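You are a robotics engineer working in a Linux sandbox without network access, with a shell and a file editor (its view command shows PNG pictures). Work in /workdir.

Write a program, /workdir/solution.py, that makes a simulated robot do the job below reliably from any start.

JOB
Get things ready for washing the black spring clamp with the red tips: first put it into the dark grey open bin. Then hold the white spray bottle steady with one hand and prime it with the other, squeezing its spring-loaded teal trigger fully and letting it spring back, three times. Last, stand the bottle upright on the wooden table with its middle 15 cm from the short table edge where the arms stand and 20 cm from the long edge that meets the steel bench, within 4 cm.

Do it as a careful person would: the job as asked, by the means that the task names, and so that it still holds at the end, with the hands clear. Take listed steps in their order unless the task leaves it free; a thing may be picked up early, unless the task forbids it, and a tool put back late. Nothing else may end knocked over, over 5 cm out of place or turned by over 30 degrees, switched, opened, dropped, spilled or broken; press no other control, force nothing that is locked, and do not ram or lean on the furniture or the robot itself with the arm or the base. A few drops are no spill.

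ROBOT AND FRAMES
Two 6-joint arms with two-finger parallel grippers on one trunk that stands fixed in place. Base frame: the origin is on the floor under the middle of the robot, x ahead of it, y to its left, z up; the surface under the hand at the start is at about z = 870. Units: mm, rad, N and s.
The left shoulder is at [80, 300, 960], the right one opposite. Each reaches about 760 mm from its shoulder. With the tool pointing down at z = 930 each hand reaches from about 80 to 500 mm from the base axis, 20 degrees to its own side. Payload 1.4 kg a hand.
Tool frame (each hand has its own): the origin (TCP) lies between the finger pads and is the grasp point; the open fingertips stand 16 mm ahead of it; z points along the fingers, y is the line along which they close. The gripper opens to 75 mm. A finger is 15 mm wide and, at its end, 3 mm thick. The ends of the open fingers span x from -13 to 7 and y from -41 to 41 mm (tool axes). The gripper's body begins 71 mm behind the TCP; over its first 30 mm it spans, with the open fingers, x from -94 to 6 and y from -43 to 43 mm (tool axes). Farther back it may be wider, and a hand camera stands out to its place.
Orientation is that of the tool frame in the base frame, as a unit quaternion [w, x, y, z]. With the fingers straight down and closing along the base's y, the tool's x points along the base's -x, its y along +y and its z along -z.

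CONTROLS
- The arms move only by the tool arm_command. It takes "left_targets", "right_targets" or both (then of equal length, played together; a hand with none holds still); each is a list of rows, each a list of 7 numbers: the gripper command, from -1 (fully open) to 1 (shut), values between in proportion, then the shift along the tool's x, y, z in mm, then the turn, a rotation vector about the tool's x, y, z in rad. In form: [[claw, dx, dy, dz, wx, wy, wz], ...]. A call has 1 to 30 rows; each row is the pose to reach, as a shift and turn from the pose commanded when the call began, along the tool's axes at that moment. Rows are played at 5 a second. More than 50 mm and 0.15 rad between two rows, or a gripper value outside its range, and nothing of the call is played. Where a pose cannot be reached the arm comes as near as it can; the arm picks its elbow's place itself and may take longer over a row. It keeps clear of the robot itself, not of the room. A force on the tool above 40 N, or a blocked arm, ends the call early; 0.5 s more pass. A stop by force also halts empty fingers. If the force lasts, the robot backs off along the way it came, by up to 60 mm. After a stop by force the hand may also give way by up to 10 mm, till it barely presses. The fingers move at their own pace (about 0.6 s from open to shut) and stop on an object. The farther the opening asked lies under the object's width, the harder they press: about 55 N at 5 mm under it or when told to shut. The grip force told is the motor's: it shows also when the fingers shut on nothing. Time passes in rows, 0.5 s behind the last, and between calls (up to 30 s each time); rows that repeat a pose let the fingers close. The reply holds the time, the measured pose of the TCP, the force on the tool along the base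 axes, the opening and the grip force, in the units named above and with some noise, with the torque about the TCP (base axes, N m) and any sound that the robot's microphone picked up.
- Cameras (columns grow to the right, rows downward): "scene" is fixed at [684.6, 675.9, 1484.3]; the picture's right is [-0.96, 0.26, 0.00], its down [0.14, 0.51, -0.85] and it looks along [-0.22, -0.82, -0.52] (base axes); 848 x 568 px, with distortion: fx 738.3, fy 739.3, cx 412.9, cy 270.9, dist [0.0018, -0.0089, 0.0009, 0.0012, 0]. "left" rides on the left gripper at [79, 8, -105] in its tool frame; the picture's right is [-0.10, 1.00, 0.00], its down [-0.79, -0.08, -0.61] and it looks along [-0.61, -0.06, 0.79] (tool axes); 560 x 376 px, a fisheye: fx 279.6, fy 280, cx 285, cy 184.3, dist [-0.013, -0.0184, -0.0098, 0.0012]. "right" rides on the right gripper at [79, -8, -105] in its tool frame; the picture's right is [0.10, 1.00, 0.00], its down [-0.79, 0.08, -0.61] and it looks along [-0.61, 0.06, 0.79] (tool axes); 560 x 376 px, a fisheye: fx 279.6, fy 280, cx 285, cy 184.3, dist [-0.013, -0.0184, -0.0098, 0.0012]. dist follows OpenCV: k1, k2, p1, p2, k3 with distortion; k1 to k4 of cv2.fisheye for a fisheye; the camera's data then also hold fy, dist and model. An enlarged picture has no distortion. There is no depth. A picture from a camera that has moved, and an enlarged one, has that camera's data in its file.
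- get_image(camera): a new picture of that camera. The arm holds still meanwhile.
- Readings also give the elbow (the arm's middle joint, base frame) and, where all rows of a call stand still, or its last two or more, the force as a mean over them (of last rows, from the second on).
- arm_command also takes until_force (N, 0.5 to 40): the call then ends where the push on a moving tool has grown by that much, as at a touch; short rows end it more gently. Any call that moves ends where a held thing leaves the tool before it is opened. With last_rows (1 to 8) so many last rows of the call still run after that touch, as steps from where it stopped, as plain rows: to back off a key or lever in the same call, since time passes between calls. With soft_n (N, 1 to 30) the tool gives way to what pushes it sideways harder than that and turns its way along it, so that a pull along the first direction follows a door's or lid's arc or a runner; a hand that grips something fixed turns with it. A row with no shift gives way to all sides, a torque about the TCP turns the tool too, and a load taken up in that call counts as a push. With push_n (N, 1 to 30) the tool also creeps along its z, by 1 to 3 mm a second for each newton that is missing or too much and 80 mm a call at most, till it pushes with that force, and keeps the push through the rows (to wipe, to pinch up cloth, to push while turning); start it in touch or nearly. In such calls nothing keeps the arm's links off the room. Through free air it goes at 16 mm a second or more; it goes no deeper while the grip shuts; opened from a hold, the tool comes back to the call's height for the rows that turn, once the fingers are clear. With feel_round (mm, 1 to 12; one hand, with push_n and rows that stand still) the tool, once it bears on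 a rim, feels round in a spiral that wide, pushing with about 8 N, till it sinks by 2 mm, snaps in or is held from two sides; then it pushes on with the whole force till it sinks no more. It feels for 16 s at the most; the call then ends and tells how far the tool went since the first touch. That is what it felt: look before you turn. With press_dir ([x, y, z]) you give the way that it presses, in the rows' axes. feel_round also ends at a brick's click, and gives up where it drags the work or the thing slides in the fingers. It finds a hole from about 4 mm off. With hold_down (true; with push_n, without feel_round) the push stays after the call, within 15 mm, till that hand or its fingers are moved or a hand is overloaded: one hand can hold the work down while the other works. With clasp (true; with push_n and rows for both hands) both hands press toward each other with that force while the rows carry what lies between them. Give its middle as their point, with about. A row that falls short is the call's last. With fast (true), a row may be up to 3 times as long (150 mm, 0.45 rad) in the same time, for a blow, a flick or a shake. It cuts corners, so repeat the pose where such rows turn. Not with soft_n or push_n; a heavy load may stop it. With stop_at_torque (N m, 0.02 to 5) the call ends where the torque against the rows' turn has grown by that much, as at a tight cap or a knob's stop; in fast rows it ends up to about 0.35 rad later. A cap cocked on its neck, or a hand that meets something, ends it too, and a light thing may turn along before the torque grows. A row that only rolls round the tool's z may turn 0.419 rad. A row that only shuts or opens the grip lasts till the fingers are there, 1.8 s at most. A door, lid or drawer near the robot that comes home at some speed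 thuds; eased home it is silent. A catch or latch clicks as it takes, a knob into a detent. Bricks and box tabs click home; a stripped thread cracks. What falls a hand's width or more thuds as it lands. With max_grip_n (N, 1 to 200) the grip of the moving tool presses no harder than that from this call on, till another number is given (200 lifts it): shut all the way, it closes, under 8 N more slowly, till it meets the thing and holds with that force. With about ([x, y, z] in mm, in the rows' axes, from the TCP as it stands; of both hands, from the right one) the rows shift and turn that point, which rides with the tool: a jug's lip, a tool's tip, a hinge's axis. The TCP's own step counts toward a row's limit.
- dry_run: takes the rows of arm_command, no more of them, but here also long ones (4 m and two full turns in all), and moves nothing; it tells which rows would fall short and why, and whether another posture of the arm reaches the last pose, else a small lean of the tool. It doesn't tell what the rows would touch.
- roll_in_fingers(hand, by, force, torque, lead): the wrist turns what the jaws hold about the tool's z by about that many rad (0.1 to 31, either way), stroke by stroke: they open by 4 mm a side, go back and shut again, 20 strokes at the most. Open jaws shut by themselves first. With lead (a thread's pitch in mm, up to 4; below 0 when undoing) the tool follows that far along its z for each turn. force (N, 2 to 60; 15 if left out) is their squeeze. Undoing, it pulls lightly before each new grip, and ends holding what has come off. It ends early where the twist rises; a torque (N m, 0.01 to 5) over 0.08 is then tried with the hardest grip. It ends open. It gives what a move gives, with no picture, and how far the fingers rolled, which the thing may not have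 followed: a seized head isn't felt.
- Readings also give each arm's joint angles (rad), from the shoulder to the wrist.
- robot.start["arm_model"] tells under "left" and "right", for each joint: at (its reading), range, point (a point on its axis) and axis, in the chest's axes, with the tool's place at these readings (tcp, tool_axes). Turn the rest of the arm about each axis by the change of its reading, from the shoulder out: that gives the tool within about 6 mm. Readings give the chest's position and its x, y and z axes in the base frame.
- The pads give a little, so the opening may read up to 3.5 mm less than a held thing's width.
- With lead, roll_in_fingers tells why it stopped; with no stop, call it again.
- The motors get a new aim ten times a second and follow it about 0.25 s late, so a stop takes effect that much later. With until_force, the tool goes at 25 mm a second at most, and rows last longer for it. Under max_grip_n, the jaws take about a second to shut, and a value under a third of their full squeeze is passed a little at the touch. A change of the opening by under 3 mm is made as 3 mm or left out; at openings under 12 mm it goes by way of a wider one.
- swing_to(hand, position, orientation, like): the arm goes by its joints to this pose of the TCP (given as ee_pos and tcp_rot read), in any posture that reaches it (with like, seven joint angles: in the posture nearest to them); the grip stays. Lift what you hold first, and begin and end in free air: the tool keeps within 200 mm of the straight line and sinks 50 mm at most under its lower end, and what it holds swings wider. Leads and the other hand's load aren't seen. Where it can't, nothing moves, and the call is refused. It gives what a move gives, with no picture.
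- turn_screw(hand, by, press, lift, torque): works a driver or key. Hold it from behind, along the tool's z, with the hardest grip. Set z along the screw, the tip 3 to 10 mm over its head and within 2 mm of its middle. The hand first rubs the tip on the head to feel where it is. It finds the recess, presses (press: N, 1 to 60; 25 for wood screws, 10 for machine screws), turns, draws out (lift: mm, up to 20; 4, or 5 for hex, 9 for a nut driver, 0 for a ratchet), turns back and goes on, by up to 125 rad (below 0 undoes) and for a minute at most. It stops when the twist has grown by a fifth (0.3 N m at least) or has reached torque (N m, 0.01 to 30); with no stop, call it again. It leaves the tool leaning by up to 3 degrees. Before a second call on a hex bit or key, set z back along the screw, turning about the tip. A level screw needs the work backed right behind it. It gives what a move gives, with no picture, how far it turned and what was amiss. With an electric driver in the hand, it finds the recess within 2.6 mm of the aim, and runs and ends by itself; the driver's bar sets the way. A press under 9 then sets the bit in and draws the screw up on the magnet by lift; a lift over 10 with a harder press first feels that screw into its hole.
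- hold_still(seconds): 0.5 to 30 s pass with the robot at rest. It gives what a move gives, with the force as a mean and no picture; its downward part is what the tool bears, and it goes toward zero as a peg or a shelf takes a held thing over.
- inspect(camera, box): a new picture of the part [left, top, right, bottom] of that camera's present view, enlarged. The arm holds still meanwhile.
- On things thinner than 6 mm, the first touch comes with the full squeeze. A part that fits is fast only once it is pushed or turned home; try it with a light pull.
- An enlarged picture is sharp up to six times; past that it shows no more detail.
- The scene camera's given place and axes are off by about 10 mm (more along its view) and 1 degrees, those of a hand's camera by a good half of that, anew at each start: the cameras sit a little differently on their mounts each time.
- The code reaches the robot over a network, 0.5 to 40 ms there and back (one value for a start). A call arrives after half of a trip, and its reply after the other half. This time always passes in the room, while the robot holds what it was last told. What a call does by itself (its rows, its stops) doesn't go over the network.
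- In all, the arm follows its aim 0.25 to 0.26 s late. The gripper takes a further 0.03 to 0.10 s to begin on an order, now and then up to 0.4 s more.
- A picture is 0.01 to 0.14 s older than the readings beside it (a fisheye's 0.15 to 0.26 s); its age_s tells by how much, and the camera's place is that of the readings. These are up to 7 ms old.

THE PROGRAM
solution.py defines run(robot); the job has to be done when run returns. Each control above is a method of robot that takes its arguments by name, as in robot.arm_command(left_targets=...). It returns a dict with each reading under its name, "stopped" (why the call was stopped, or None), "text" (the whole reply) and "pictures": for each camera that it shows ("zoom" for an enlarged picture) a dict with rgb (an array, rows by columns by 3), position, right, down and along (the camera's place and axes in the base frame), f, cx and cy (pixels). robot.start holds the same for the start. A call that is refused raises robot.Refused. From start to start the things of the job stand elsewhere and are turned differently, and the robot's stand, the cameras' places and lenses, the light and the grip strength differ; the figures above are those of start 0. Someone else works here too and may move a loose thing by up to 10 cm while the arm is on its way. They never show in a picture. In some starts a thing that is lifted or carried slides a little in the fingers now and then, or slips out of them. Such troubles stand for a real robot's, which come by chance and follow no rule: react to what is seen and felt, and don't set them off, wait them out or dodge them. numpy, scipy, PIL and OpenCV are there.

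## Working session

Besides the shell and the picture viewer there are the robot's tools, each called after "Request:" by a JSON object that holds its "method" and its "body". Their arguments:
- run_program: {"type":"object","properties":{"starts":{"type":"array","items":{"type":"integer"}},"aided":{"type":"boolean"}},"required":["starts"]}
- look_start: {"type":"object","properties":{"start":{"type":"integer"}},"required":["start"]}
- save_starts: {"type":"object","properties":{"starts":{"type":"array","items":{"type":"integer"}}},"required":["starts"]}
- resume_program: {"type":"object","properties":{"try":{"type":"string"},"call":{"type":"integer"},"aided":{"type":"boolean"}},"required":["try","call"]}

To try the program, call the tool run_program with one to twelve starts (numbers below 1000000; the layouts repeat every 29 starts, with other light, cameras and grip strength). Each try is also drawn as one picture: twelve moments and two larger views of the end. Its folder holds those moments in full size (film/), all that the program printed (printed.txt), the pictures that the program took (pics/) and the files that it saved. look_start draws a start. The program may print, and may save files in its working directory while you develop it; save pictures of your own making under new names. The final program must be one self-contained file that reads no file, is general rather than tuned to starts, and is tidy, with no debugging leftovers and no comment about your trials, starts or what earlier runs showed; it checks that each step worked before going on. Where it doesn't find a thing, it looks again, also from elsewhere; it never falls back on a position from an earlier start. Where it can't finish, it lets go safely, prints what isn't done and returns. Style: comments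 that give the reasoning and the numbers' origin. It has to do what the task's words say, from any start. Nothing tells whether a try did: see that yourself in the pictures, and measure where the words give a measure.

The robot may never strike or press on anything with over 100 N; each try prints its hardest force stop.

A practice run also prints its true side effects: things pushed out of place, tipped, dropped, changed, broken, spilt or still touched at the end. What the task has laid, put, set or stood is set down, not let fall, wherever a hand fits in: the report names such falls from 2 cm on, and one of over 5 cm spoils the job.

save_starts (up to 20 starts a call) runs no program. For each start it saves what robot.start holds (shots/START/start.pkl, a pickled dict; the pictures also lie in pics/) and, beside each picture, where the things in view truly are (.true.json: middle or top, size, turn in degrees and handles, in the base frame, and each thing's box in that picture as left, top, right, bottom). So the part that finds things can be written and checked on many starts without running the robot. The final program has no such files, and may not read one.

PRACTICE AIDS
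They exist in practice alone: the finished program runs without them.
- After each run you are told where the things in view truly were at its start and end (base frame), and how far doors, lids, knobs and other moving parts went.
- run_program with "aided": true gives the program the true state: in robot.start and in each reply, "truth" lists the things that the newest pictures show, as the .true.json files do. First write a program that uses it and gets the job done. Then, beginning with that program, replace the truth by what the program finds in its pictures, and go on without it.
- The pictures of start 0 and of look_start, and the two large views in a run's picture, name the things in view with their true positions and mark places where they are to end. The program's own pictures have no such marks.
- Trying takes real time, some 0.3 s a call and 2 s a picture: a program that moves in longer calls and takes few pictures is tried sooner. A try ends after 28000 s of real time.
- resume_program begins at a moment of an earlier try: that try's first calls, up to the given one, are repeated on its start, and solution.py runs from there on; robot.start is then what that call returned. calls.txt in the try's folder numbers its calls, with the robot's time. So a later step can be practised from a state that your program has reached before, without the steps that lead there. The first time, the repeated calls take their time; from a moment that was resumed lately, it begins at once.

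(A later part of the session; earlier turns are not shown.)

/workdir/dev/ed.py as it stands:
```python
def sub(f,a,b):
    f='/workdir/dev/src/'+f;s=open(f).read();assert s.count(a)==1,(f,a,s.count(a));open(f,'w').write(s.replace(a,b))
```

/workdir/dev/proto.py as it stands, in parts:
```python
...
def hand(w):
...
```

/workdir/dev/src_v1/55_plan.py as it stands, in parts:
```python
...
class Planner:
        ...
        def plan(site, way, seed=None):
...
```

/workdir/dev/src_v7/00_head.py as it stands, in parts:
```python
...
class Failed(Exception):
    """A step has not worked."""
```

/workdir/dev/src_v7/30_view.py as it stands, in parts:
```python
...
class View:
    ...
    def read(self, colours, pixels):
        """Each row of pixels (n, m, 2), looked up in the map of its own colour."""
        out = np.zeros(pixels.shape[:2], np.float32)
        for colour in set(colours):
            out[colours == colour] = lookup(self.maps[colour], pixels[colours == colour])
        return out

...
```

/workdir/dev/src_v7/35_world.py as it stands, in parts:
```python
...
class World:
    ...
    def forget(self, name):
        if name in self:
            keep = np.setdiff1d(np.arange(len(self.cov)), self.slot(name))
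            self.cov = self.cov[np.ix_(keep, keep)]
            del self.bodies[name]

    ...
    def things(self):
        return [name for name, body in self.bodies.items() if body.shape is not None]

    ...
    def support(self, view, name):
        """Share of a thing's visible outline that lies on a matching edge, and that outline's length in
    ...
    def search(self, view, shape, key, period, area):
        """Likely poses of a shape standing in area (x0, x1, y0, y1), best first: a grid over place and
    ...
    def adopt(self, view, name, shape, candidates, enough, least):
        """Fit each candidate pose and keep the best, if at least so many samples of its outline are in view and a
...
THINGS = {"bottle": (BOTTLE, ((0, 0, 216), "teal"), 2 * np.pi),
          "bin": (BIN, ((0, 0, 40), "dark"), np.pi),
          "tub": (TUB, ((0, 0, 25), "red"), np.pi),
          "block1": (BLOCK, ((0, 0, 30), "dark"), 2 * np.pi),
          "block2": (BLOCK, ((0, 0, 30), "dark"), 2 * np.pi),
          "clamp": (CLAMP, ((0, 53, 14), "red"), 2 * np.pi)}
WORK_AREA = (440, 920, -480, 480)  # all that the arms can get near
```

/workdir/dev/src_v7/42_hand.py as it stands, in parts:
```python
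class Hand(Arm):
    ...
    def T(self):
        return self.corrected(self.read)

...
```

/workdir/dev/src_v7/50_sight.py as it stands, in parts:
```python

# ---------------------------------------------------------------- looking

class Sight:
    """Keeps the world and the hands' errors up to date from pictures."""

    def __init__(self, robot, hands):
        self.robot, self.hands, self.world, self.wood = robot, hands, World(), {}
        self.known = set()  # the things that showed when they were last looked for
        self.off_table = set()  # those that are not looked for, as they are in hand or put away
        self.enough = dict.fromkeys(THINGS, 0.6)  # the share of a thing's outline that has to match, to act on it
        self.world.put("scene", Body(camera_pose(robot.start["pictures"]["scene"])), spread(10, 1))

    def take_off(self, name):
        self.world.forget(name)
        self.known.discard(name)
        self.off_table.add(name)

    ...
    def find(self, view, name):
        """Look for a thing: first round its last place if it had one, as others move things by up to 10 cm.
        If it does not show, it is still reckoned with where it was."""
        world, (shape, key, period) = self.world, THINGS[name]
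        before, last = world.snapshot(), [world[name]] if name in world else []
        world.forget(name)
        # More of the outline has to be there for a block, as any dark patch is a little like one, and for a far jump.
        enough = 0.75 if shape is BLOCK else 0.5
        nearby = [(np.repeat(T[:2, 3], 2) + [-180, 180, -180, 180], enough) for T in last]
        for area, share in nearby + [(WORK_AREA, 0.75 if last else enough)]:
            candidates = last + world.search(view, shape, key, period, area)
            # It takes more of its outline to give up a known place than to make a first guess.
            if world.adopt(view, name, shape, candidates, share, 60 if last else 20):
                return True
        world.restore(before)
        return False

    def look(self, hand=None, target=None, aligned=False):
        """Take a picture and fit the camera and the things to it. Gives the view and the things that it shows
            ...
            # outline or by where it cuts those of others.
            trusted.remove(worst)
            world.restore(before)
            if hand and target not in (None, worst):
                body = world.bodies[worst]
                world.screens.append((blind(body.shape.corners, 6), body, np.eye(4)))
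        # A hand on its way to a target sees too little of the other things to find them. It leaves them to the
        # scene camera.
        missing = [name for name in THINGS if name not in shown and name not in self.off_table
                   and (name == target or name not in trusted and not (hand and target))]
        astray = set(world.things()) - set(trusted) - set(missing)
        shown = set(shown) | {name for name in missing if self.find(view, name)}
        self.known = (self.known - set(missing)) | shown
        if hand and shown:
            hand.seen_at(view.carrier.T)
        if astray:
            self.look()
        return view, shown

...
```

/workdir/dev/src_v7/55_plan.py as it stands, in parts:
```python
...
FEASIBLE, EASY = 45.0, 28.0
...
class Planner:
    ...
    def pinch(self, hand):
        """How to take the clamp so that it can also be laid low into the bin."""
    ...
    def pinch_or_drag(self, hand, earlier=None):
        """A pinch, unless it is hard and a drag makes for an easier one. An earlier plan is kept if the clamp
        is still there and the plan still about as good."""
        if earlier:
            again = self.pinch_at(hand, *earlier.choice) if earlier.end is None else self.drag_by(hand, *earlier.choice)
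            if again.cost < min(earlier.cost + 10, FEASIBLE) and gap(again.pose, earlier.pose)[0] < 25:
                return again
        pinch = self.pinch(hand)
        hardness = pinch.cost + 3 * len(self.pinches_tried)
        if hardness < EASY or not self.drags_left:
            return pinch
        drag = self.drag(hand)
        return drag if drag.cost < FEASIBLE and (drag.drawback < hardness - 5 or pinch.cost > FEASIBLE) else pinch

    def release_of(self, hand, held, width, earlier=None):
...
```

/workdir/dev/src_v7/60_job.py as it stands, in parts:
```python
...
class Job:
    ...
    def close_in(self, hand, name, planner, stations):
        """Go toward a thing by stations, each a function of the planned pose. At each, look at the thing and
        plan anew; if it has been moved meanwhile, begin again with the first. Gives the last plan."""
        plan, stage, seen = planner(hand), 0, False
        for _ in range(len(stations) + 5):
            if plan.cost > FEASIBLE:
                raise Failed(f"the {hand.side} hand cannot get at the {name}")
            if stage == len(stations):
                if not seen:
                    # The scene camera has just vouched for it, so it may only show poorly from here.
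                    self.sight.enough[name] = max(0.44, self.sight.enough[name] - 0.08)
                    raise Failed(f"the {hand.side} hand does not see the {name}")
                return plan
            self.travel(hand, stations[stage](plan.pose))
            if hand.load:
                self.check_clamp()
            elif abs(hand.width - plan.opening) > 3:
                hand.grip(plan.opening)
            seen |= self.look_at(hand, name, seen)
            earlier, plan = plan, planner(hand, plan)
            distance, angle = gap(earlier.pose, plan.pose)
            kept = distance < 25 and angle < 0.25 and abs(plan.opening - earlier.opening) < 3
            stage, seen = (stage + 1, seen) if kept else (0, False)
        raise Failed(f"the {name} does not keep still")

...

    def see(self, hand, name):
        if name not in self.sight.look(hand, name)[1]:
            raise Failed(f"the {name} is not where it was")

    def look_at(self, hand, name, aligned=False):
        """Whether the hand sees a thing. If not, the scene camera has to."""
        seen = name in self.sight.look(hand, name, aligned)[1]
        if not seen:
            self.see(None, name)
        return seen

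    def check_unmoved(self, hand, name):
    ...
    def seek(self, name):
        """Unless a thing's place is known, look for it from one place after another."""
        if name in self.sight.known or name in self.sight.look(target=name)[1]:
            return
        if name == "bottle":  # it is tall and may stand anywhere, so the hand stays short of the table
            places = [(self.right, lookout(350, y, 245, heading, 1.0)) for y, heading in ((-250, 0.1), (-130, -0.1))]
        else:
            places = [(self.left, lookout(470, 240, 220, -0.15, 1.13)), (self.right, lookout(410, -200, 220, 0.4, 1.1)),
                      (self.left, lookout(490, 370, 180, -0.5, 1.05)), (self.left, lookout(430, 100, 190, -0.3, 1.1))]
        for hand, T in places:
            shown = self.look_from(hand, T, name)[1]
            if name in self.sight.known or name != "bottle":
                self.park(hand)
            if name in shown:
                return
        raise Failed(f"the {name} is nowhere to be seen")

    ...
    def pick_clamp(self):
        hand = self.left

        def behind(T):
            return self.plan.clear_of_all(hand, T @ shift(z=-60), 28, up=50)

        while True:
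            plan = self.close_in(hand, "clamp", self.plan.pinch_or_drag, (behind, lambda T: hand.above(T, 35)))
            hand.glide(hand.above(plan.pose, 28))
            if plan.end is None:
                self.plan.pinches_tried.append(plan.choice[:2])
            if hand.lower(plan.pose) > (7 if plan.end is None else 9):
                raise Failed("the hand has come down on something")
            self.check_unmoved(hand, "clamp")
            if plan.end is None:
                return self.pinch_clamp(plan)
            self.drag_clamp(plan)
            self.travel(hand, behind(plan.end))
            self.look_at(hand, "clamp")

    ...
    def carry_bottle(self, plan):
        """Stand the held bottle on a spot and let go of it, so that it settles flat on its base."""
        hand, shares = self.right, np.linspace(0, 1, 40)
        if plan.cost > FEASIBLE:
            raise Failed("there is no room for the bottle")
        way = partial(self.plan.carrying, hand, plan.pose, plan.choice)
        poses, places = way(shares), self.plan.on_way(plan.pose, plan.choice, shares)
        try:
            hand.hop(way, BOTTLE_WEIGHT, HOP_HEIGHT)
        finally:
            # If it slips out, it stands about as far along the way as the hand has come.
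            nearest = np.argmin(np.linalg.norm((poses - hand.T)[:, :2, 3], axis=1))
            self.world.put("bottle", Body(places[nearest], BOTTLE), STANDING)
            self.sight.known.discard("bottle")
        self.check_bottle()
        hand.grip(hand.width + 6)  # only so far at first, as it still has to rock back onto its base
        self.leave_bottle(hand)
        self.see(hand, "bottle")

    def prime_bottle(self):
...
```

```bash
cd /workdir; cat > /tmp/e.py <<'E'
exec(open('/workdir/dev/ed.py').read())
sub('50_sight.py','''        self.known = set()  # the things that showed when they were last looked for
''','''        self.settled = set()  # the things that have once shown so plainly that they are no mistake
        self.known = set()  # those of them that were there when their place was last in view
''')
sub('50_sight.py','''    def take_off(self, name):
        self.world.forget(name)
        self.known.discard(name)
''','''    def doubt(self, name):
        self.settled.discard(name)
        self.known.discard(name)

    def take_off(self, name):
        self.world.forget(name)
        self.doubt(name)
''')
sub('50_sight.py','''        """Look for a thing: first round its last place if it had one, as others move things by up to 10 cm.
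''','''        """Look for a thing: first round its last place if that was settled, as others move things by up to 10 cm.
''')
sub('50_sight.py','''        nearby = [(np.repeat(T[:2, 3], 2) + [-180, 180, -180, 180], enough) for T in last]
        for area, share in nearby + [(WORK_AREA, 0.75 if last else enough)]:
            candidates = last + world.search(view, shape, key, period, area)
            # It takes more of its outline to give up a known place than to make a first guess.
            if world.adopt(view, name, shape, candidates, share, 60 if last else 20):
''','''        nearby = [(np.repeat(T[:2, 3], 2) + [-180, 180, -180, 180], enough) for T in last if name in self.settled]
        for area, share in nearby + [(WORK_AREA, 0.75 if nearby else enough)]:
            candidates = last + world.search(view, shape, key, period, area)
            # It takes more of its outline to give up a place than to make a first guess.
            if world.adopt(view, name, shape, candidates, share, PLAIN if last else 20):
''')
sub('50_sight.py','''        missing = [name for name in THINGS if name not in shown and name not in self.off_table
                   and (name == target or name not in trusted and not (hand and target))]
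        astray = set(world.things()) - set(trusted) - set(missing)
        shown = set(shown) | {name for name in missing if self.find(view, name)}
        self.known = (self.known - set(missing)) | shown
''','''        wanted = [target] if hand and target else THINGS
        missing = [name for name in wanted if name not in self.off_table
                   and (name not in self.settled or name not in (shown if name == target else trusted))]
        astray = set(world.things()) - set(trusted) - set(missing)
        shown = set(shown) | {name for name in missing if self.find(view, name)}
        self.settled |= {name for name in shown if np.all(np.array(world.support(view, name)) >= (0.6, PLAIN))}
        self.known = self.known - (set(missing) - set(trusted)) | shown & self.settled
''')
sub('50_sight.py','''# ---------------------------------------------------------------- looking

''','''# ---------------------------------------------------------------- looking
PLAIN = 60  # samples of an outline; fewer may also fit on a dark gap or on a tool on the bench


''')
sub('60_job.py','''    def see(self, hand, name):
        if name not in self.sight.look(hand, name)[1]:
            raise Failed(f"the {name} is not where it was")

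    def look_at(self, hand, name, aligned=False):
        """Whether the hand sees a thing. If not, the scene camera has to."""
        seen = name in self.sight.look(hand, name, aligned)[1]
        if not seen:
            self.see(None, name)
        return seen
''','''    def look_at(self, hand, name, aligned=False):
        """Whether the hand sees a thing. If not, the scene camera has to, unless it is merely hidden from both."""
        seen = name in self.sight.look(hand, name, aligned)[1]
        if not seen and name not in self.sight.look(None, name)[1] | self.sight.known:
            raise Failed(f"the {name} is not where it was")
        return seen
''')
sub('60_job.py','''        self.see(hand, "bottle")
''','''        self.look_at(hand, "bottle")
''')
sub('60_job.py','''            if plan.cost > FEASIBLE:
                raise Failed(f"the {hand.side} hand cannot get at the {name}")
''','''            if plan.cost > FEASIBLE:
                self.sight.doubt(name)  # something else may have been taken for it
                raise Failed(f"the {hand.side} hand cannot get at the {name}")
''')
sub('60_job.py','''                    # The scene camera has just vouched for it, so it may only show poorly from here.
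                    self.sight.enough[name] = max(0.44, self.sight.enough[name] - 0.08)
''','''                    # No picture has shown it gone, so it may only show poorly from here.
                    self.sight.enough[name] = max(0.44, self.sight.enough[name] - 0.08)
                    self.sight.known.discard(name)
''')
sub('60_job.py','''        if name in self.sight.known or name in self.sight.look(target=name)[1]:
            return
''','''        if name in self.sight.known or name in self.sight.look(target=name)[1] & self.sight.settled:
            return
''')
sub('60_job.py','''            if plan.end is None:
                self.plan.pinches_tried.append(plan.choice[:2])
''','')
sub('55_plan.py','''        if hardness < EASY or not self.drags_left:
            return pinch
        drag = self.drag(hand)
        return drag if drag.cost < FEASIBLE and (drag.drawback < hardness - 5 or pinch.cost > FEASIBLE) else pinch
''','''        if hardness >= EASY and self.drags_left:
            drag = self.drag(hand)
            if drag.cost < FEASIBLE and (drag.drawback < hardness - 5 or pinch.cost > FEASIBLE):
                return drag
        self.pinches_tried.append(pinch.choice[:2])
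        return pinch
''')
E
python3 /tmp/e.py; grep -n "doubt" dev/src/*.py; cat runs/04[3-9]_*/printed.txt runs/050_*/printed.txt | grep Trouble | sed 's/row [0-9]*/row N/' | cut -c1-110| sort | uniq -c | sort -rn; cat dev/build.sh; cat dev/src/40_arm.py | head -60
```

```text
dev/src/35_world.py:131:        """Turn a hand's camera, as far as its pose is in doubt, till the outlines of the named things lie
dev/src/40_arm.py:22:        self.doubt = 0.5  # the share of a joint's next miss that is put down to an error in aim
dev/src/40_arm.py:44:                self.aim, self.doubt = self.q.copy(), 0.8
dev/src/40_arm.py:85:            self.aim += self.doubt * (self.q - path[-1]) * (np.ptp(path, axis=0) > 1e-4)
dev/src/40_arm.py:86:            self.doubt = max(0.25, 0.6 * self.doubt)
dev/src/50_sight.py:18:    def doubt(self, name):
dev/src/50_sight.py:24:        self.doubt(name)
dev/src/60_job.py:45:                self.sight.doubt(name)  # something else may have been taken for it
     18 Trouble: the clamp is not where it was.
     17 Trouble: the left hand cannot get at the clamp.
     11 Trouble: stopped in row N (left hand): the held thing left the tool; the commanded pose is now the measured on
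      9 Trouble: the clamp is nowhere to be seen.
      7 Trouble: the left arm cannot reach that far.
      5 Trouble: the clamp has come down on the bin's rim.
      5 Trouble: stopped in row N (right hand): the held thing left the tool; the commanded pose is now the measured o
      4 Trouble: the left hand does not see the bottle.
      3 Trouble: the hand has come down on something.
      3 Trouble: the clamp does not show in the bin.
      1 Trouble: the left hand cannot get at the bottle.
      1 Trouble: stopped in row N (right hand): the force on the tool passed its limit at 40 N (the readings are from 
#!/bin/bash
# build.sh [extra files...]: solution.py = sources + extras + debug wrapper; "final" = sources only
cd /workdir
if [ "$1" = final ]; then cat dev/src/[0-9]*.py > solution.py; else cat dev/src/[0-9]*.py "$@" dev/x_debug.py > solution.py; fi
python3 -c "import ast;ast.parse(open('solution.py').read());exec(open('solution.py').read().replace(\"open('log.txt'\",\"open('/tmp/log.txt'\").replace(\"open('joints.txt'\",\"open('/tmp/joints.txt'\"))" && echo built


# ---------------------------------------------------------------- moving an arm
# From the readings: friction stops a joint this far short of its command, the arm's own weight leaves the
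# shoulder a little low, and a load bends each joint like a spring of this stiffness (N mm per rad).
JOINT_LAG = np.radians([0.25, 0.75, 0.35, 0.4, 0.35, 0.35])
JOINT_SAG = np.radians([0.0, 0.15, 0.0, 0.0, 0.0, 0.0])
STIFFNESS = 1000 * np.array([80.0, 80.0, 85.0, 12.5, 12.0, 20.0])
MOST_ROWS = 30


class Arm:
    """One arm, in terms of its own readings. Rows are relative to the commanded pose, which no reply
    tells, so that is tracked here, as joint angles (aim)."""

    def __init__(self, robot, side):
        self.robot, self.side, self.kin = robot, side, Kinematics(robot.start, side)
        self.claw = -1.0
        self.weight = 0.0  # N, of what hangs in the jaws
        self.note(robot.start)
        self.aim = self.q.copy()
        self.doubt = 0.5  # the share of a joint's next miss that is put down to an error in aim

    def note(self, reply):
        w, x, y, z = reply[self.side + "_tcp_rot"]
        self.read = pose(Rotation.from_quat([x, y, z, w]).as_matrix(), reply[self.side + "_ee_pos"])
        self.q = self.kin.solve(self.read)[0]  # steadier than the joints' own readings
        self.width, self.clicked = reply[self.side + "_width"], "click" in str(reply.get("heard"))

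    def send(self, aims, **options):
        """Play joint commands, one per row."""
        for first in range(0, len(aims), MOST_ROWS):
            part = aims[first:first + MOST_ROWS]
            steps = inverse(self.kin.forward(self.aim)) @ self.kin.forward(part)
            rows = np.c_[np.full(len(part), self.claw), steps[:, :3, 3], rotvec(steps[:, :3, :3])]
            try:
                reply = self.robot.arm_command(**{self.side + "_targets": rows.tolist()}, **options)
            except self.robot.Refused as refusal:
                raise Failed(f"a move was refused: {refusal}")
            self.note(reply)
            self.aim = part[-1].copy()
            if reply["stopped"] or "out of reach" in reply["text"]:
                # The robot has taken its command back to about where the tool is.
                self.aim, self.doubt = self.q.copy(), 0.8
            if reply["stopped"]:
                raise Failed(reply["stopped"])

    def sag(self, q, weight):
        """Batch: how far the joints give under a weight at the fingers."""
        heights = self.kin.forward(q[..., None, :] + 1e-3 * np.eye(7, 6))[..., 2, 3]
        levers = (heights[..., :6] - heights[..., 6:]) / 1e-3
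        return JOINT_SAG - np.asarray(weight)[..., None] * levers / STIFFNESS

    def aims_for(self, wanted, weight):
        """The commands that take the joints from where they are through the wanted angles, leading each by
        its lag and its sag."""
        wanted = np.vstack([self.q, wanted])
        aims = wanted - self.sag(wanted, weight)
        leads = [np.clip(self.aim - aims[0], -JOINT_LAG, JOINT_LAG)]
        for change in np.diff(wanted, axis=0):
```

```bash
cd /workdir; export OMP_NUM_THREADS=1; dev/build.sh; for d in runs/04[3-7]_* runs/050_*; do awk '/BIN_CLAMP/{exit} /NEW/{s[$2]=1} END{n=0;for(k in s)n++; if(n<6)print FILENAME,n}' $d/log.txt; done; timeout 300 python3 dev/mc.py 0 3 2>&1 | tail -5
```

```text
built
0 0 ok fall 25 drags 0 carries 2 22s 
1 1 ok fall 49 drags 0 carries 2 21s 
2 2 ok fall 30 drags 0 carries 2 20s awk: fatal: cannot open file `runs/044_start119/log.txt' for reading: No such file or directory
awk: fatal: cannot open file `runs/045_start119/log.txt' for reading: No such file or directory
```

Request:
{"method": "run_program", "body": {"starts": [156,157,159,163,164,165,166,167,168,169,170,171]}}

```text
start 156: the program ran to its end; ended at 286 s after 101 calls; force stops 0; side effects: none; picture: runs/051_start156/film.png
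truly, at the start (base frame, mm): spring clamp middle [764.0, 270.0, 879.0], turned 80.0 degrees; parts bin middle [677.0, 106.0, 910.0], turned 35.0 degrees; spray bottle middle [668.0, -70.0, 1005.0], turned 0.0 degrees; spray bottle trigger middle [631.0, -70.0, 1095.0], turned to -0.0 degrees (shut 0.0, open 20.0); work table middle [2000.0, 190.0, 435.0], turned 0.0 degrees; hold-down block middle [633.0, 275.0, 900.0], turned 10.0 degrees; routing jig middle [570.0, 605.0, 895.0], turned -2.0 degrees; hex key middle [819.0, -286.0, 872.0], turned 0.0 degrees; hold-down block middle [823.0, 360.0, 900.0], turned 170.0 degrees; wood screw middle [825.0, -310.0, 873.0], turned 4.0 degrees; hex nut middle [820.0, -220.0, 874.0], turned 20.0 degrees; wood screw middle [812.0, -185.0, 873.0], turned 30.0 degrees; hex nut middle [817.0, -150.0, 874.0], turned 0.0 degrees
truly, at the end (base frame, mm): spring clamp middle [680.0, 92.0, 883.0], turned 123.0 degrees; parts bin middle [676.0, 109.0, 910.0], turned 34.0 degrees; spray bottle middle [602.0, -149.0, 1005.0], turned 1.0 degrees; spray bottle trigger middle [565.0, -150.0, 1095.0], turned to -0.0 degrees (shut 0.0, open 20.0); work table middle [2000.0, 190.0, 435.0], turned 0.0 degrees; hold-down block middle [629.0, 275.0, 900.0], turned 14.0 degrees; routing jig middle [570.0, 605.0, 895.0], turned -2.0 degrees; hex key middle [819.0, -286.0, 872.0], turned 0.0 degrees; hold-down block middle [823.0, 360.0, 900.0], turned 170.0 degrees
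truly, parts that move: spray bottle trigger turns from 0 (shut) to 20 (open) degrees: -0 at the start, -0 to 20 on the way, -0 at the end
Done: the clamp is in the bin, and the bottle is primed and stands in its place.

start 157: the program ran to its end; ended at 1058 s after 273 calls; force stops 0; side effects: parts tub was pushed out of place; picture: runs/051_start157/film.png
truly, at the start (base frame, mm): spring clamp middle [691.0, 178.0, 879.0], turned 80.0 degrees; parts bin middle [522.0, 24.0, 910.0], turned -101.0 degrees; spray bottle middle [668.0, -120.0, 1005.0], turned 0.0 degrees; spray bottle trigger middle [631.0, -120.0, 1095.0], turned to -0.0 degrees (shut 0.0, open 20.0); work table middle [2000.0, 140.0, 435.0], turned 0.0 degrees; hold-down block middle [560.0, 183.0, 900.0], turned 10.0 degrees; routing jig middle [570.0, 555.0, 895.0], turned -2.0 degrees; hold-down block middle [750.0, 268.0, 900.0], turned 170.0 degrees; wood screw middle [812.0, -235.0, 873.0], turned 30.0 degrees; parts tub middle [795.0, 158.0, 895.0], turned 3.0 degrees; hex nut middle [820.0, -270.0, 874.0], turned 20.0 degrees; hex nut middle [817.0, -200.0, 874.0], turned 0.0 degrees
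truly, at the end (base frame, mm): spring clamp middle [683.0, 208.0, 894.0], turned 3.0 degrees; parts bin middle [522.0, 24.0, 910.0], turned -101.0 degrees; spray bottle middle [668.0, -120.0, 1005.0], turned 0.0 degrees; spray bottle trigger middle [631.0, -120.0, 1095.0], turned to -0.0 degrees (shut 0.0, open 20.0); work table middle [2000.0, 140.0, 435.0], turned 0.0 degrees; hold-down block middle [560.0, 183.0, 900.0], turned 10.0 degrees; routing jig middle [570.0, 555.0, 895.0], turned -2.0 degrees; hold-down block middle [750.0, 268.0, 900.0], turned 170.0 degrees; wood screw middle [812.0, -235.0, 873.0], turned 30.0 degrees; hex nut middle [820.0, -270.0, 874.0], turned 20.0 degrees; hex nut middle [817.0, -200.0, 874.0], turned 0.0 degrees
truly, parts that move: spray bottle trigger turns from 0 (shut) to 20 (open) degrees: -0 at the start, -0 to -0 on the way, -0 at the end
Trouble: the jaws have missed the clamp.
Trouble: the jaws have missed the clamp.
Trouble: the jaws have missed the clamp.
Trouble: the jaws have missed the clamp.
Trouble: the jaws have missed the clamp.
Trouble: the clamp is not where it was.
Trouble: the clamp is not where it was.
Trouble: the clamp is not where it was.
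Trouble: the clamp is not where it was.
Trouble: the clamp is not where it was.
Not done: putting the clamp into the bin; priming the bottle; standing the bottle in its place.

start 159: the program ran to its end; ended at 428 s after 135 calls; force stops 0; side effects: none; picture: runs/051_start159/film.png
truly, at the start (base frame, mm): spring clamp middle [806.0, 223.0, 879.0], turned -3.0 degrees; parts bin middle [613.0, 85.0, 910.0], turned -170.0 degrees; spray bottle middle [768.0, -20.0, 1005.0], turned 0.0 degrees; spray bottle trigger middle [731.0, -20.0, 1095.0], turned to -0.0 degrees (shut 0.0, open 20.0); work table middle [2100.0, 240.0, 435.0], turned 0.0 degrees; hold-down block middle [660.0, 288.0, 900.0], turned 10.0 degrees
truly, at the end (base frame, mm): parts bin middle [607.0, 80.0, 910.0], turned -167.0 degrees; spray bottle middle [705.0, -95.0, 1005.0], turned 14.0 degrees; spray bottle trigger middle [669.0, -104.0, 1095.0], turned to -0.0 degrees (shut 0.0, open 20.0); work table middle [2100.0, 240.0, 435.0], turned 0.0 degrees; hold-down block middle [658.0, 290.0, 900.0], turned 13.0 degrees
truly, parts that move: spray bottle trigger turns from 0 (shut) to 20 (open) degrees: -0 at the start, -0 to 20 on the way, -0 at the end
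Done: the clamp is in the bin, and the bottle is primed and stands in its place.

start 163: the program ran to its end; ended at 219 s after 85 calls; force stops 0; side effects: none; picture: runs/051_start163/film.png
truly, at the start (base frame, mm): spring clamp middle [691.0, 267.0, 879.0], turned 80.0 degrees; parts bin middle [649.0, 40.0, 910.0], turned 160.0 degrees; spray bottle middle [668.0, -120.0, 1005.0], turned 0.0 degrees; spray bottle trigger middle [631.0, -120.0, 1095.0], turned to -0.0 degrees (shut 0.0, open 20.0); work table middle [2000.0, 140.0, 435.0], turned 0.0 degrees; hold-down block middle [560.0, 272.0, 900.0], turned 10.0 degrees; routing jig middle [570.0, 555.0, 895.0], turned -2.0 degrees; hold-down block middle [750.0, 357.0, 900.0], turned 170.0 degrees; parts tub middle [795.0, 247.0, 895.0], turned 3.0 degrees; hex nut middle [817.0, -200.0, 874.0], turned 0.0 degrees
truly, at the end (base frame, mm): spring clamp middle [644.0, 27.0, 883.0], turned 67.0 degrees; parts bin middle [649.0, 40.0, 910.0], turned 160.0 degrees; spray bottle middle [599.0, -207.0, 1005.0], turned 3.0 degrees; spray bottle trigger middle [562.0, -209.0, 1095.0], turned to -0.0 degrees (shut 0.0, open 20.0); work table middle [2000.0, 140.0, 435.0], turned 0.0 degrees; hold-down block middle [560.0, 272.0, 900.0], turned 10.0 degrees; routing jig middle [570.0, 555.0, 895.0], turned -2.0 degrees; hold-down block middle [750.0, 357.0, 900.0], turned 170.0 degrees; parts tub middle [799.0, 245.0, 895.0], turned 1.0 degrees; hex key middle [819.0, -336.0, 872.0], turned 0.0 degrees; hex nut middle [820.0, -270.0, 874.0], turned 20.0 degrees; hex nut middle [817.0, -200.0, 874.0], turned 0.0 degrees; wood screw middle [825.0, -360.0, 873.0], turned 4.0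 degrees
truly, parts that move: spray bottle trigger turns from 0 (shut) to 20 (open) degrees: -0 at the start, -0 to 20 on the way, -0 at the end
Done: the clamp is in the bin, and the bottle is primed and stands in its place.

start 164: the program ran to its end; ended at 255 s after 102 calls; force stops 0; side effects: none; picture: runs/051_start164/film.png
truly, at the start (base frame, mm): spring clamp middle [751.0, 220.0, 879.0], turned 80.0 degrees; parts bin middle [697.0, 69.0, 910.0], turned -9.0 degrees; spray bottle middle [668.0, -120.0, 1005.0], turned 0.0 degrees; spray bottle trigger middle [631.0, -120.0, 1095.0], turned to -0.0 degrees (shut 0.0, open 20.0); work table middle [2000.0, 140.0, 435.0], turned 0.0 degrees; hold-down block middle [620.0, 225.0, 900.0], turned 10.0 degrees; routing jig middle [570.0, 555.0, 895.0], turned -2.0 degrees; hold-down block middle [810.0, 310.0, 900.0], turned 170.0 degrees; hex key middle [819.0, -336.0, 872.0], turned 0.0 degrees; wood screw middle [812.0, -235.0, 873.0], turned 30.0 degrees; hex nut middle [820.0, -270.0, 874.0], turned 20.0 degrees; hex nut middle [817.0, -200.0, 874.0], turned 0.0 degrees; wood screw middle [825.0, -360.0, 873.0], turned 4.0 degrees
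truly, at the end (base frame, mm): spring clamp middle [689.0, 64.0, 883.0], turned 60.0 degrees; parts bin middle [700.0, 68.0, 910.0], turned -9.0 degrees; spray bottle middle [582.0, -210.0, 1005.0], turned 0.0 degrees; spray bottle trigger middle [546.0, -210.0, 1095.0], turned to -0.0 degrees (shut 0.0, open 20.0); work table middle [2000.0, 140.0, 435.0], turned 0.0 degrees; hold-down block middle [620.0, 225.0, 900.0], turned 10.0 degrees; routing jig middle [570.0, 555.0, 895.0], turned -2.0 degrees; hold-down block middle [810.0, 310.0, 900.0], turned 170.0 degrees; hex key middle [819.0, -336.0, 872.0], turned 0.0 degrees; wood screw middle [812.0, -235.0, 873.0], turned 30.0 degrees; hex nut middle [820.0, -270.0, 874.0], turned 20.0 degrees; hex nut middle [817.0, -200.0, 874.0], turned 0.0 degrees; wood screw middle [825.0, -360.0, 873.0], turned 4.0 degrees
truly, parts that move: spray bottle trigger turns from 0 (shut) to 20 (open) degrees: -0 at the start, -0 to 20 on the way, -0 at the end
Trouble: the clamp has come down on the bin's rim.
Done: the clamp is in the bin, and the bottle is primed and stands in its place.

start 165: the program ran to its end; ended at 256 s after 100 calls; force stops 0; side effects: none; picture: runs/051_start165/film.png
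truly, at the start (base frame, mm): spring clamp middle [741.0, 130.0, 879.0], turned 80.0 degrees; parts bin middle [599.0, -39.0, 910.0], turned 4.0 degrees; spray bottle middle [718.0, -170.0, 1005.0], turned 0.0 degrees; spray bottle trigger middle [681.0, -170.0, 1095.0], turned to -0.0 degrees (shut 0.0, open 20.0); work table middle [2050.0, 90.0, 435.0], turned 0.0 degrees; hold-down block middle [610.0, 135.0, 900.0], turned 10.0 degrees; routing jig middle [620.0, 505.0, 895.0], turned -2.0 degrees; hold-down block middle [800.0, 220.0, 900.0], turned 170.0 degrees
truly, at the end (base frame, mm): spring clamp middle [603.0, -63.0, 883.0], turned 93.0 degrees; parts bin middle [600.0, -39.0, 910.0], turned 4.0 degrees; spray bottle middle [657.0, -247.0, 1005.0], turned -1.0 degrees; spray bottle trigger middle [620.0, -246.0, 1095.0], turned to -0.0 degrees (shut 0.0, open 20.0); work table middle [2050.0, 90.0, 435.0], turned 0.0 degrees; hold-down block middle [610.0, 135.0, 900.0], turned 10.0 degrees; routing jig middle [620.0, 505.0, 895.0], turned -2.0 degrees; hold-down block middle [800.0, 220.0, 900.0], turned 170.0 degrees
truly, parts that move: spray bottle trigger turns from 0 (shut) to 20 (open) degrees: -0 at the start, -0 to 20 on the way, -0 at the end
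Trouble: stopped in row 8 (right hand): the held thing left the tool; the commanded pose is now the measured one.
Done: the clamp is in the bin, and the bottle is primed and stands in its place.

start 166: the program ran to its end; ended at 250 s after 98 calls; force stops 0; side effects: none; picture: runs/051_start166/film.png
truly, at the start (base frame, mm): spring clamp middle [739.0, 170.0, 879.0], turned 80.0 degrees; parts bin middle [674.0, 30.0, 910.0], turned 97.0 degrees; spray bottle middle [668.0, -170.0, 1005.0], turned 0.0 degrees; spray bottle trigger middle [631.0, -170.0, 1095.0], turned to -0.0 degrees (shut 0.0, open 20.0); work table middle [2000.0, 90.0, 435.0], turned 0.0 degrees; hold-down block middle [608.0, 175.0, 900.0], turned 10.0 degrees; routing jig middle [570.0, 505.0, 895.0], turned -2.0 degrees; hold-down block middle [798.0, 260.0, 900.0], turned 170.0 degrees; hex key middle [819.0, -386.0, 872.0], turned 0.0 degrees; hex nut middle [817.0, -250.0, 874.0], turned 0.0 degrees
truly, at the end (base frame, mm): spring clamp middle [673.0, 16.0, 883.0], turned 120.0 degrees; parts bin middle [674.0, 30.0, 910.0], turned 97.0 degrees; spray bottle middle [600.0, -245.0, 1005.0], turned 2.0 degrees; spray bottle trigger middle [563.0, -246.0, 1095.0], turned to -0.0 degrees (shut 0.0, open 20.0); work table middle [2000.0, 90.0, 435.0], turned 0.0 degrees; hold-down block middle [608.0, 175.0, 900.0], turned 10.0 degrees; routing jig middle [570.0, 505.0, 895.0], turned -2.0 degrees; hold-down block middle [798.0, 260.0, 900.0], turned 170.0 degrees; wood screw middle [812.0, -285.0, 873.0], turned 30.0 degrees; hex nut middle [817.0, -250.0, 874.0], turned 0.0 degrees; hex nut middle [820.0, -320.0, 874.0], turned 20.0 degrees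; hex key middle [819.0, -386.0, 872.0], turned 0.0 degrees
truly, parts that move: spray bottle trigger turns from 0 (shut) to 20 (open) degrees: -0 at the start, -0 to 20 on the way, -0 at the end; work table left upper drawer slides from 0 (shut) to 320 (open) mm: 0 at the start, 0 to 0 on the way, 0 at the end
Done: the clamp is in the bin, and the bottle is primed and stands in its place.

start 167: the program ran to its end; ended at 222 s after 89 calls; force stops 0; side effects: none; picture: runs/051_start167/film.png
truly, at the start (base frame, mm): spring clamp middle [691.0, 206.0, 879.0], turned 80.0 degrees; parts bin middle [674.0, 2.0, 910.0], turned 36.0 degrees; spray bottle middle [668.0, -170.0, 1005.0], turned 0.0 degrees; spray bottle trigger middle [631.0, -170.0, 1095.0], turned to -0.0 degrees (shut 0.0, open 20.0); work table middle [2000.0, 90.0, 435.0], turned 0.0 degrees; hold-down block middle [560.0, 211.0, 900.0], turned 10.0 degrees; routing jig middle [570.0, 505.0, 895.0], turned -2.0 degrees; hold-down block middle [750.0, 296.0, 900.0], turned 170.0 degrees; parts tub middle [795.0, 186.0, 895.0], turned 3.0 degrees; wood screw middle [812.0, -285.0, 873.0], turned 30.0 degrees; hex key middle [819.0, -386.0, 872.0], turned 0.0 degrees; hex nut middle [817.0, -250.0, 874.0], turned 0.0 degrees; hex nut middle [820.0, -320.0, 874.0], turned 20.0 degrees; wood screw middle [825.0, -410.0, 873.0], turned 4.0 degrees
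truly, at the end (base frame, mm): spring clamp middle [673.0, 3.0, 883.0], turned 34.0 degrees; parts bin middle [675.0, 1.0, 910.0], turned 36.0 degrees; spray bottle middle [601.0, -241.0, 1005.0], turned 2.0 degrees; spray bottle trigger middle [565.0, -243.0, 1095.0], turned to -0.0 degrees (shut 0.0, open 20.0); work table middle [2000.0, 90.0, 435.0], turned 0.0 degrees; hold-down block middle [560.0, 211.0, 900.0], turned 10.0 degrees; routing jig middle [570.0, 505.0, 895.0], turned -2.0 degrees; hold-down block middle [750.0, 296.0, 900.0], turned 170.0 degrees; parts tub middle [797.0, 186.0, 895.0], turned 1.0 degrees; wood screw middle [812.0, -285.0, 873.0], turned 30.0 degrees; hex nut middle [817.0, -250.0, 874.0], turned 0.0 degrees; hex key middle [819.0, -386.0, 872.0], turned 0.0 degrees; hex nut middle [820.0, -320.0, 874.0], turned 20.0 degrees
truly, parts that move: spray bottle trigger turns from 0 (shut) to 20 (open) degrees: -0 at the start, -0 to 20 on the way, -0 at the end
Done: the clamp is in the bin, and the bottle is primed and stands in its place.

start 168: the program ran to its end; ended at 225 s after 88 calls; force stops 0; side effects: none; picture: runs/051_start168/film.png
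truly, at the start (base frame, mm): spring clamp middle [737.0, 170.0, 879.0], turned 80.0 degrees; parts bin middle [602.0, -12.0, 910.0], turned -58.0 degrees; spray bottle middle [668.0, -170.0, 1005.0], turned 0.0 degrees; spray bottle trigger middle [631.0, -170.0, 1095.0], turned to -0.0 degrees (shut 0.0, open 20.0); work table middle [2000.0, 90.0, 435.0], turned 0.0 degrees; hold-down block middle [606.0, 175.0, 900.0], turned 10.0 degrees; routing jig middle [570.0, 505.0, 895.0], turned -2.0 degrees; hold-down block middle [796.0, 260.0, 900.0], turned 170.0 degrees; wood screw middle [812.0, -285.0, 873.0], turned 30.0 degrees; hex key middle [819.0, -386.0, 872.0], turned 0.0 degrees; hex nut middle [817.0, -250.0, 874.0], turned 0.0 degrees; hex nut middle [820.0, -320.0, 874.0], turned 20.0 degrees; wood screw middle [825.0, -410.0, 873.0], turned 4.0 degrees
truly, at the end (base frame, mm): spring clamp middle [607.0, -3.0, 883.0], turned 36.0 degrees; parts bin middle [602.0, -12.0, 910.0], turned -59.0 degrees; spray bottle middle [593.0, -238.0, 1005.0], turned 0.0 degrees; spray bottle trigger middle [557.0, -238.0, 1095.0], turned to -0.0 degrees (shut 0.0, open 20.0); work table middle [2000.0, 90.0, 435.0], turned 0.0 degrees; hold-down block middle [606.0, 175.0, 900.0], turned 10.0 degrees; routing jig middle [570.0, 505.0, 895.0], turned -2.0 degrees; hold-down block middle [796.0, 260.0, 900.0], turned 170.0 degrees; wood screw middle [812.0, -285.0, 873.0], turned 30.0 degrees; hex nut middle [817.0, -250.0, 874.0], turned 0.0 degrees; hex nut middle [820.0, -320.0, 874.0], turned 20.0 degrees; hex key middle [819.0, -386.0, 872.0], turned 0.0 degrees
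truly, parts that move: spray bottle trigger turns from 0 (shut) to 20 (open) degrees: -0 at the start, -0 to 20 on the way, -0 at the end
Done: the clamp is in the bin, and the bottle is primed and stands in its place.

start 169: the program ran to its end; ended at 443 s after 136 calls; force stops 0; side effects: none; picture: runs/051_start169/film.png
truly, at the start (base frame, mm): spring clamp middle [692.0, 261.0, 879.0], turned 170.0 degrees; parts bin middle [536.0, 154.0, 910.0], turned 16.0 degrees; spray bottle middle [668.0, -70.0, 1005.0], turned 0.0 degrees; spray bottle trigger middle [631.0, -70.0, 1095.0], turned to -0.0 degrees (shut 0.0, open 20.0); work table middle [2000.0, 190.0, 435.0], turned 0.0 degrees; hold-down block middle [560.0, 320.0, 900.0], turned 10.0 degrees; routing jig middle [570.0, 605.0, 895.0], turned -2.0 degrees; hold-down block middle [750.0, 405.0, 900.0], turned 170.0 degrees; parts tub middle [795.0, 295.0, 895.0], turned 3.0 degrees; hex key middle [819.0, -286.0, 872.0], turned 0.0 degrees; wood screw middle [825.0, -310.0, 873.0], turned 4.0 degrees; hex nut middle [820.0, -220.0, 874.0], turned 20.0 degrees; wood screw middle [812.0, -185.0, 873.0], turned 30.0 degrees; hex nut middle [817.0, -150.0, 874.0], turned 0.0 degrees
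truly, at the end (base frame, mm): parts bin middle [536.0, 151.0, 910.0], turned 17.0 degrees; spray bottle middle [599.0, -147.0, 1005.0], turned 1.0 degrees; spray bottle trigger middle [562.0, -147.0, 1095.0], turned to -0.0 degrees (shut 0.0, open 20.0); work table middle [2000.0, 190.0, 435.0], turned 0.0 degrees; hold-down block middle [560.0, 320.0, 900.0], turned 10.0 degrees; routing jig middle [570.0, 605.0, 895.0], turned -2.0 degrees; hold-down block middle [754.0, 402.0, 900.0], turned 168.0 degrees; parts tub middle [795.0, 295.0, 895.0], turned 3.0 degrees; hex key middle [819.0, -286.0, 872.0], turned 0.0 degrees; wood screw middle [825.0, -310.0, 873.0], turned 4.0 degrees; hex nut middle [820.0, -220.0, 874.0], turned 20.0 degrees; wood screw middle [812.0, -185.0, 873.0], turned 30.0 degrees
truly, parts that move: spray bottle trigger turns from 0 (shut) to 20 (open) degrees: -0 at the start, -0 to 20 on the way, -0 at the end
Trouble: stopped in row 12 (right hand): the held thing left the tool; the commanded pose is now the measured one.
Done: the clamp is in the bin, and the bottle is primed and stands in its place.

start 170: the program ran to its end; ended at 215 s after 83 calls; force stops 0; side effects: none; picture: runs/051_start170/film.png
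truly, at the start (base frame, mm): spring clamp middle [691.0, 274.0, 879.0], turned 80.0 degrees; parts bin middle [723.0, 48.0, 910.0], turned 52.0 degrees; spray bottle middle [668.0, -120.0, 1005.0], turned 0.0 degrees; spray bottle trigger middle [631.0, -120.0, 1095.0], turned to -0.0 degrees (shut 0.0, open 20.0); work table middle [2000.0, 140.0, 435.0], turned 0.0 degrees; hold-down block middle [560.0, 279.0, 900.0], turned 10.0 degrees; routing jig middle [570.0, 555.0, 895.0], turned -2.0 degrees; hold-down block middle [750.0, 364.0, 900.0], turned 170.0 degrees; parts tub middle [795.0, 254.0, 895.0], turned 3.0 degrees; hex key middle [819.0, -336.0, 872.0], turned 0.0 degrees; wood screw middle [812.0, -235.0, 873.0], turned 30.0 degrees; hex nut middle [820.0, -270.0, 874.0], turned 20.0 degrees; hex nut middle [817.0, -200.0, 874.0], turned 0.0 degrees; wood screw middle [825.0, -360.0, 873.0], turned 4.0 degrees
truly, at the end (base frame, mm): spring clamp middle [722.0, 44.0, 883.0], turned 48.0 degrees; parts bin middle [724.0, 47.0, 910.0], turned 52.0 degrees; spray bottle middle [594.0, -206.0, 1005.0], turned 1.0 degrees; spray bottle trigger middle [558.0, -207.0, 1095.0], turned to -0.0 degrees (shut 0.0, open 20.0); work table middle [2000.0, 140.0, 435.0], turned 0.0 degrees; hold-down block middle [560.0, 279.0, 900.0], turned 10.0 degrees; routing jig middle [570.0, 555.0, 895.0], turned -2.0 degrees; hold-down block middle [750.0, 364.0, 900.0], turned 170.0 degrees; parts tub middle [806.0, 252.0, 895.0], turned -5.0 degrees; hex key middle [819.0, -336.0, 872.0], turned 0.0 degrees; wood screw middle [812.0, -235.0, 873.0], turned 30.0 degrees; hex nut middle [820.0, -270.0, 874.0], turned 20.0 degrees; hex nut middle [817.0, -200.0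, 874.0], turned 0.0 degrees
truly, parts that move: spray bottle trigger turns from 0 (shut) to 20 (open) degrees: -0 at the start, -0 to 20 on the way, -0 at the end
Done: the clamp is in the bin, and the bottle is primed and stands in its place.

start 171: the program ran to its end; ended at 213 s after 85 calls; force stops 0; side effects: none; picture: runs/051_start171/film.png
truly, at the start (base frame, mm): spring clamp middle [694.0, 340.0, 879.0], turned -126.0 degrees; parts bin middle [691.0, 73.0, 910.0], turned 52.0 degrees; spray bottle middle [668.0, -120.0, 1005.0], turned 0.0 degrees; spray bottle trigger middle [631.0, -120.0, 1095.0], turned to -0.0 degrees (shut 0.0, open 20.0); work table middle [2000.0, 140.0, 435.0], turned 0.0 degrees; hold-down block middle [645.0, 225.0, 900.0], turned 10.0 degrees; routing jig middle [570.0, 555.0, 895.0], turned -2.0 degrees; hex key middle [819.0, -336.0, 872.0], turned 0.0 degrees; wood screw middle [812.0, -235.0, 873.0], turned 30.0 degrees; hex nut middle [820.0, -270.0, 874.0], turned 20.0 degrees; hex nut middle [817.0, -200.0, 874.0], turned 0.0 degrees; wood screw middle [825.0, -360.0, 873.0], turned 4.0 degrees; hold-down block middle [835.0, 310.0, 900.0], turned 170.0 degrees
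truly, at the end (base frame, mm): spring clamp middle [685.0, 60.0, 883.0], turned -127.0 degrees; parts bin middle [693.0, 71.0, 910.0], turned 53.0 degrees; spray bottle middle [602.0, -211.0, 1005.0], turned 5.0 degrees; spray bottle trigger middle [566.0, -214.0, 1095.0], turned to -0.0 degrees (shut 0.0, open 20.0); work table middle [2000.0, 140.0, 435.0], turned 0.0 degrees; hold-down block middle [645.0, 225.0, 900.0], turned 10.0 degrees; routing jig middle [570.0, 555.0, 895.0], turned -2.0 degrees; hex key middle [819.0, -336.0, 872.0], turned 0.0 degrees; wood screw middle [812.0, -235.0, 873.0], turned 30.0 degrees; hex nut middle [820.0, -270.0, 874.0], turned 20.0 degrees; hex nut middle [817.0, -200.0, 874.0], turned 0.0 degrees; wood screw middle [825.0, -360.0, 873.0], turned 4.0 degrees
truly, parts that move: spray bottle trigger turns from 0 (shut) to 20 (open) degrees: -0 at the start, -0 to 20 on the way, -0 at the end
Done: the clamp is in the bin, and the bottle is primed and stands in its place.
```

```bash
cd /workdir; cut -c1-175 runs/051_start157/log.txt | grep -v "^   r #" | sed 's/ miss .*F / F /' | head -64
```

```text
SURVEY
 look 1 scene None bo 95/258 bi 91/325 tu 95/168 bl 100/81 bl 78/29  
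   NEW bottle [677 -120 870|-180 -0 0]
   NEW bin [526 25 870|80 -0 -0]
   NEW tub [800 162 870|3 -0 -0]
   NEW block1 [753 272 870|171 -0 -0]
   NEW block2 [840 -349 870|-90 0 -0]
   l #2 move 83 [407 302 967|-180 15 -180] F [ 1. -0. -0.] w 75.0
FIND_CORNER
 look 2 right None bo 100/43 bi 95/327 tu 89/117 bl 97/48 bl? 0/46 err [-0.  -2.  -3.3] [0.3 1.7 0.4] 
 corner [450 -404 870|0 0 0] 0.94
   l #8 move 144 [499 240 1059|171 25 -180] F [-6.  2. -3.] w 75.0
 look 3 left None bo 78/223 bi 100/438 tu 94/147 bl 100/56 bl 98/129 cl 77/144 err [ -9.9   3.4 -11.4] [-3.1  2.1  1. ] 
   NEW block2 [564 184 870|9 -0 -0]
   NEW clamp [696 179 870|80 -0 -0]
BIN_CLAMP
PICK_CLAMP
 pinch 6 [689 182 887|157 48 -176] (1, -1) [-17.  -3.  42.]
   l #10 move 179 [649 207 975|156 52 -178] F [-4. -0.  0.] w 75.0
 look 4 left clamp bo 73/242 bi 96/112 tu 89/234 bl 100/133 bl 100/30 cl 97/173 err [ -4.1   4.9 -19.9] [-2.5  2.6 -0.6] [696 178 870|80 -0 -0]
 pinch 6 [690 181 887|155 47 -176] (1, -1) [-18.  -3.  43.]
   l #12 move 62 [693 182 924|154 51 -178] F [-7.  2. -2.] w 75.0
 look 5 left clamp bo 65/288 bi 95/57 tu 72/230 bl 79/131 bl? 85/20 cl 94/165 err [ -3.2   9.  -21.1] [-2.3  2.7 -0.7] [696 178 870|80 -0 -0]
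 pinch 6 [690 181 887|155 47 -176] (1, -1) [-18.  -3.  43.]
   l #14 move 14 [691 180 911|155 49 -177] F [2. 0. 0.] w 75.0
   l #15 move 20 [690 180 892|155 48 -176] F [0. 0. 1.] w 75.0
 look 6 left clamp bo 55/48 tu 97/86 bl 81/87 bl 99/25 cl 89/117 err [ -4.1  10.2 -20. ] [-2.6  2.8 -0.6] [696 179 870|80 0 -0]
PINCH_CLAMP
   l #18 grip [ 0. 40.] w 0.0 gf 28.2 shift [-0.2 -0.3 -1.5] [-0.1  0.2 -0.1] R [410.3, -298.7, 1035.5]
   l #19 grip [75] w 75.0 gf 0.1 shift [ 0.8 -0.1 -1.7] [-0.1 -0.1 -0. ] R [410.2, -298.7, 1035.5]
>>> Trouble: the jaws have missed the clamp.
RECOVER
   l #20 move 111 [690 180 989|153 56 -179] F [ 1. -0. -2.] w 75.0
 look 7 scene None bo 94/256 bi 92/136 bl 100/65  
   l #22 move 306 [409 301 1033|-180 15 180] F [ 2. -1.  0.] w 75.0
 look 8 scene None bo 95/258 bi 92/105 bl 100/73 tu 95/172  
   NEW tub [868 133 870|159 -0 -0]
BIN_CLAMP
PICK_CLAMP
 pinch 7 [677 184 888|156 44 -176] (2, -1) [-17.  -3.  46.]
   l #25 move 254 [642 206 985|154 49 -179] F [-6.  2. -2.] w 75.0
 look 9 left clamp bo 68/248 bi 95/134 bl 92/135 bl 96/28 tu 98/163 cl 93/168 err [ -3.7   7.3 -19.7] [-2.6  2.7 -0.4] [768 143 870|70 -0 -0]
   NEW clamp [768 143 870|70 -0 -0]
 drag 1+7 [743 151 900|-84 -10 -135] [675 187 902|-84 -8 -146] along 19 askew -7 len 79 drawn 79
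   l #28 move 74 [699 155 990|-84 -11 -131] F [-6.  2. -1.] w 75.0
   l #29 grip [0.] w 0.0 gf 38.3 shift [ 0.4 -1.  -1.2] [ 0.2 -0.   0.3] R [409.8, -297.9, 1033.1]
 look 10 left clamp bl 98/63 bl 86/80 tu 96/251 cl 91/242 err [12.4 -2.6 -6.1] [-2.9  2.5 -0.8] [768 144 870|70 0 -0]
 drag 1+0 [743 152 900|-83 -10 -135] [675 188 902|-84 -8 -146] along 19 askew -7 len 79 drawn 79
   l #31 move 75 [746 153 938|-84 -11 -131] F [-8.  2. -0.] w 0.0
 look 11 left clamp bl 100/34 tu 100/273 cl 95/230 err [11.4 -6.3 -7.5] [-2.5  2.5 -1. ] [767 144 870|70 0 -0]
 drag 1+0 [742 152 900|-83 -10 -135] [674 188 902|-84 -8 -146] along 19 askew -7 len 79 drawn 79
   l #33 move 7 [744 152 930|-84 -11 -133] F [ 2. -1.  0.] w 0.0
   l #34 move 2 [745 152 928|-84 -11 -132] F [ 2. -1.  1.] w 0.0
   l #35 move 26 [744 152 903|-84 -10 -134] F [-5.  0.  1.] w 0.0
 look 12 left clamp bl? 52/16 tu 98/261 cl 96/179 err [11.8 -5.8 -8.7] [-2.   1.9 -1. ] [766 144 870|69 0 -0]
DRAG_CLAMP
   l #40 move 41 [674 188 943|-85 -9 -143] F [ 1.  0. -2.] w 0.0
   l #41 move 70 [639 191 1002|-84 -9 -141] F [ 6. -0.  1.] w 0.0
 look 13 left clamp bi 64/81 bl 99/101 bl 99/140 tu 98/164 cl 97/253 err [ 8.3 -6.  -6.6] [-2.5  1.8 -0.1] [696 174 870|71 0 -0]
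   NEW clamp [696 174 870|71 0 -0]
 pinch 7 [666 185 888|157 39 -176] (3, -1) [-6. -3. 51.]
   l #44 move 25 [633 205 985|156 43 -178] F [-2. -0.  0.] w 0.0
   l #45 grip [69] w 68.9 gf 0.1 shift [ 0.8 -0.6 -0.2] [-0.2 -0.1 -0.5] R [410.2, -297.7, 1032.8]
 look 14 left clamp bo 70/225 bi 99/184 bl 100/133 bl 90/67 tu 96/157 cl 96/191 err [ -6.4   4.9 -17.6] [-2.7  2.5 -0.3] [697 174 870|71 0 -0]
```

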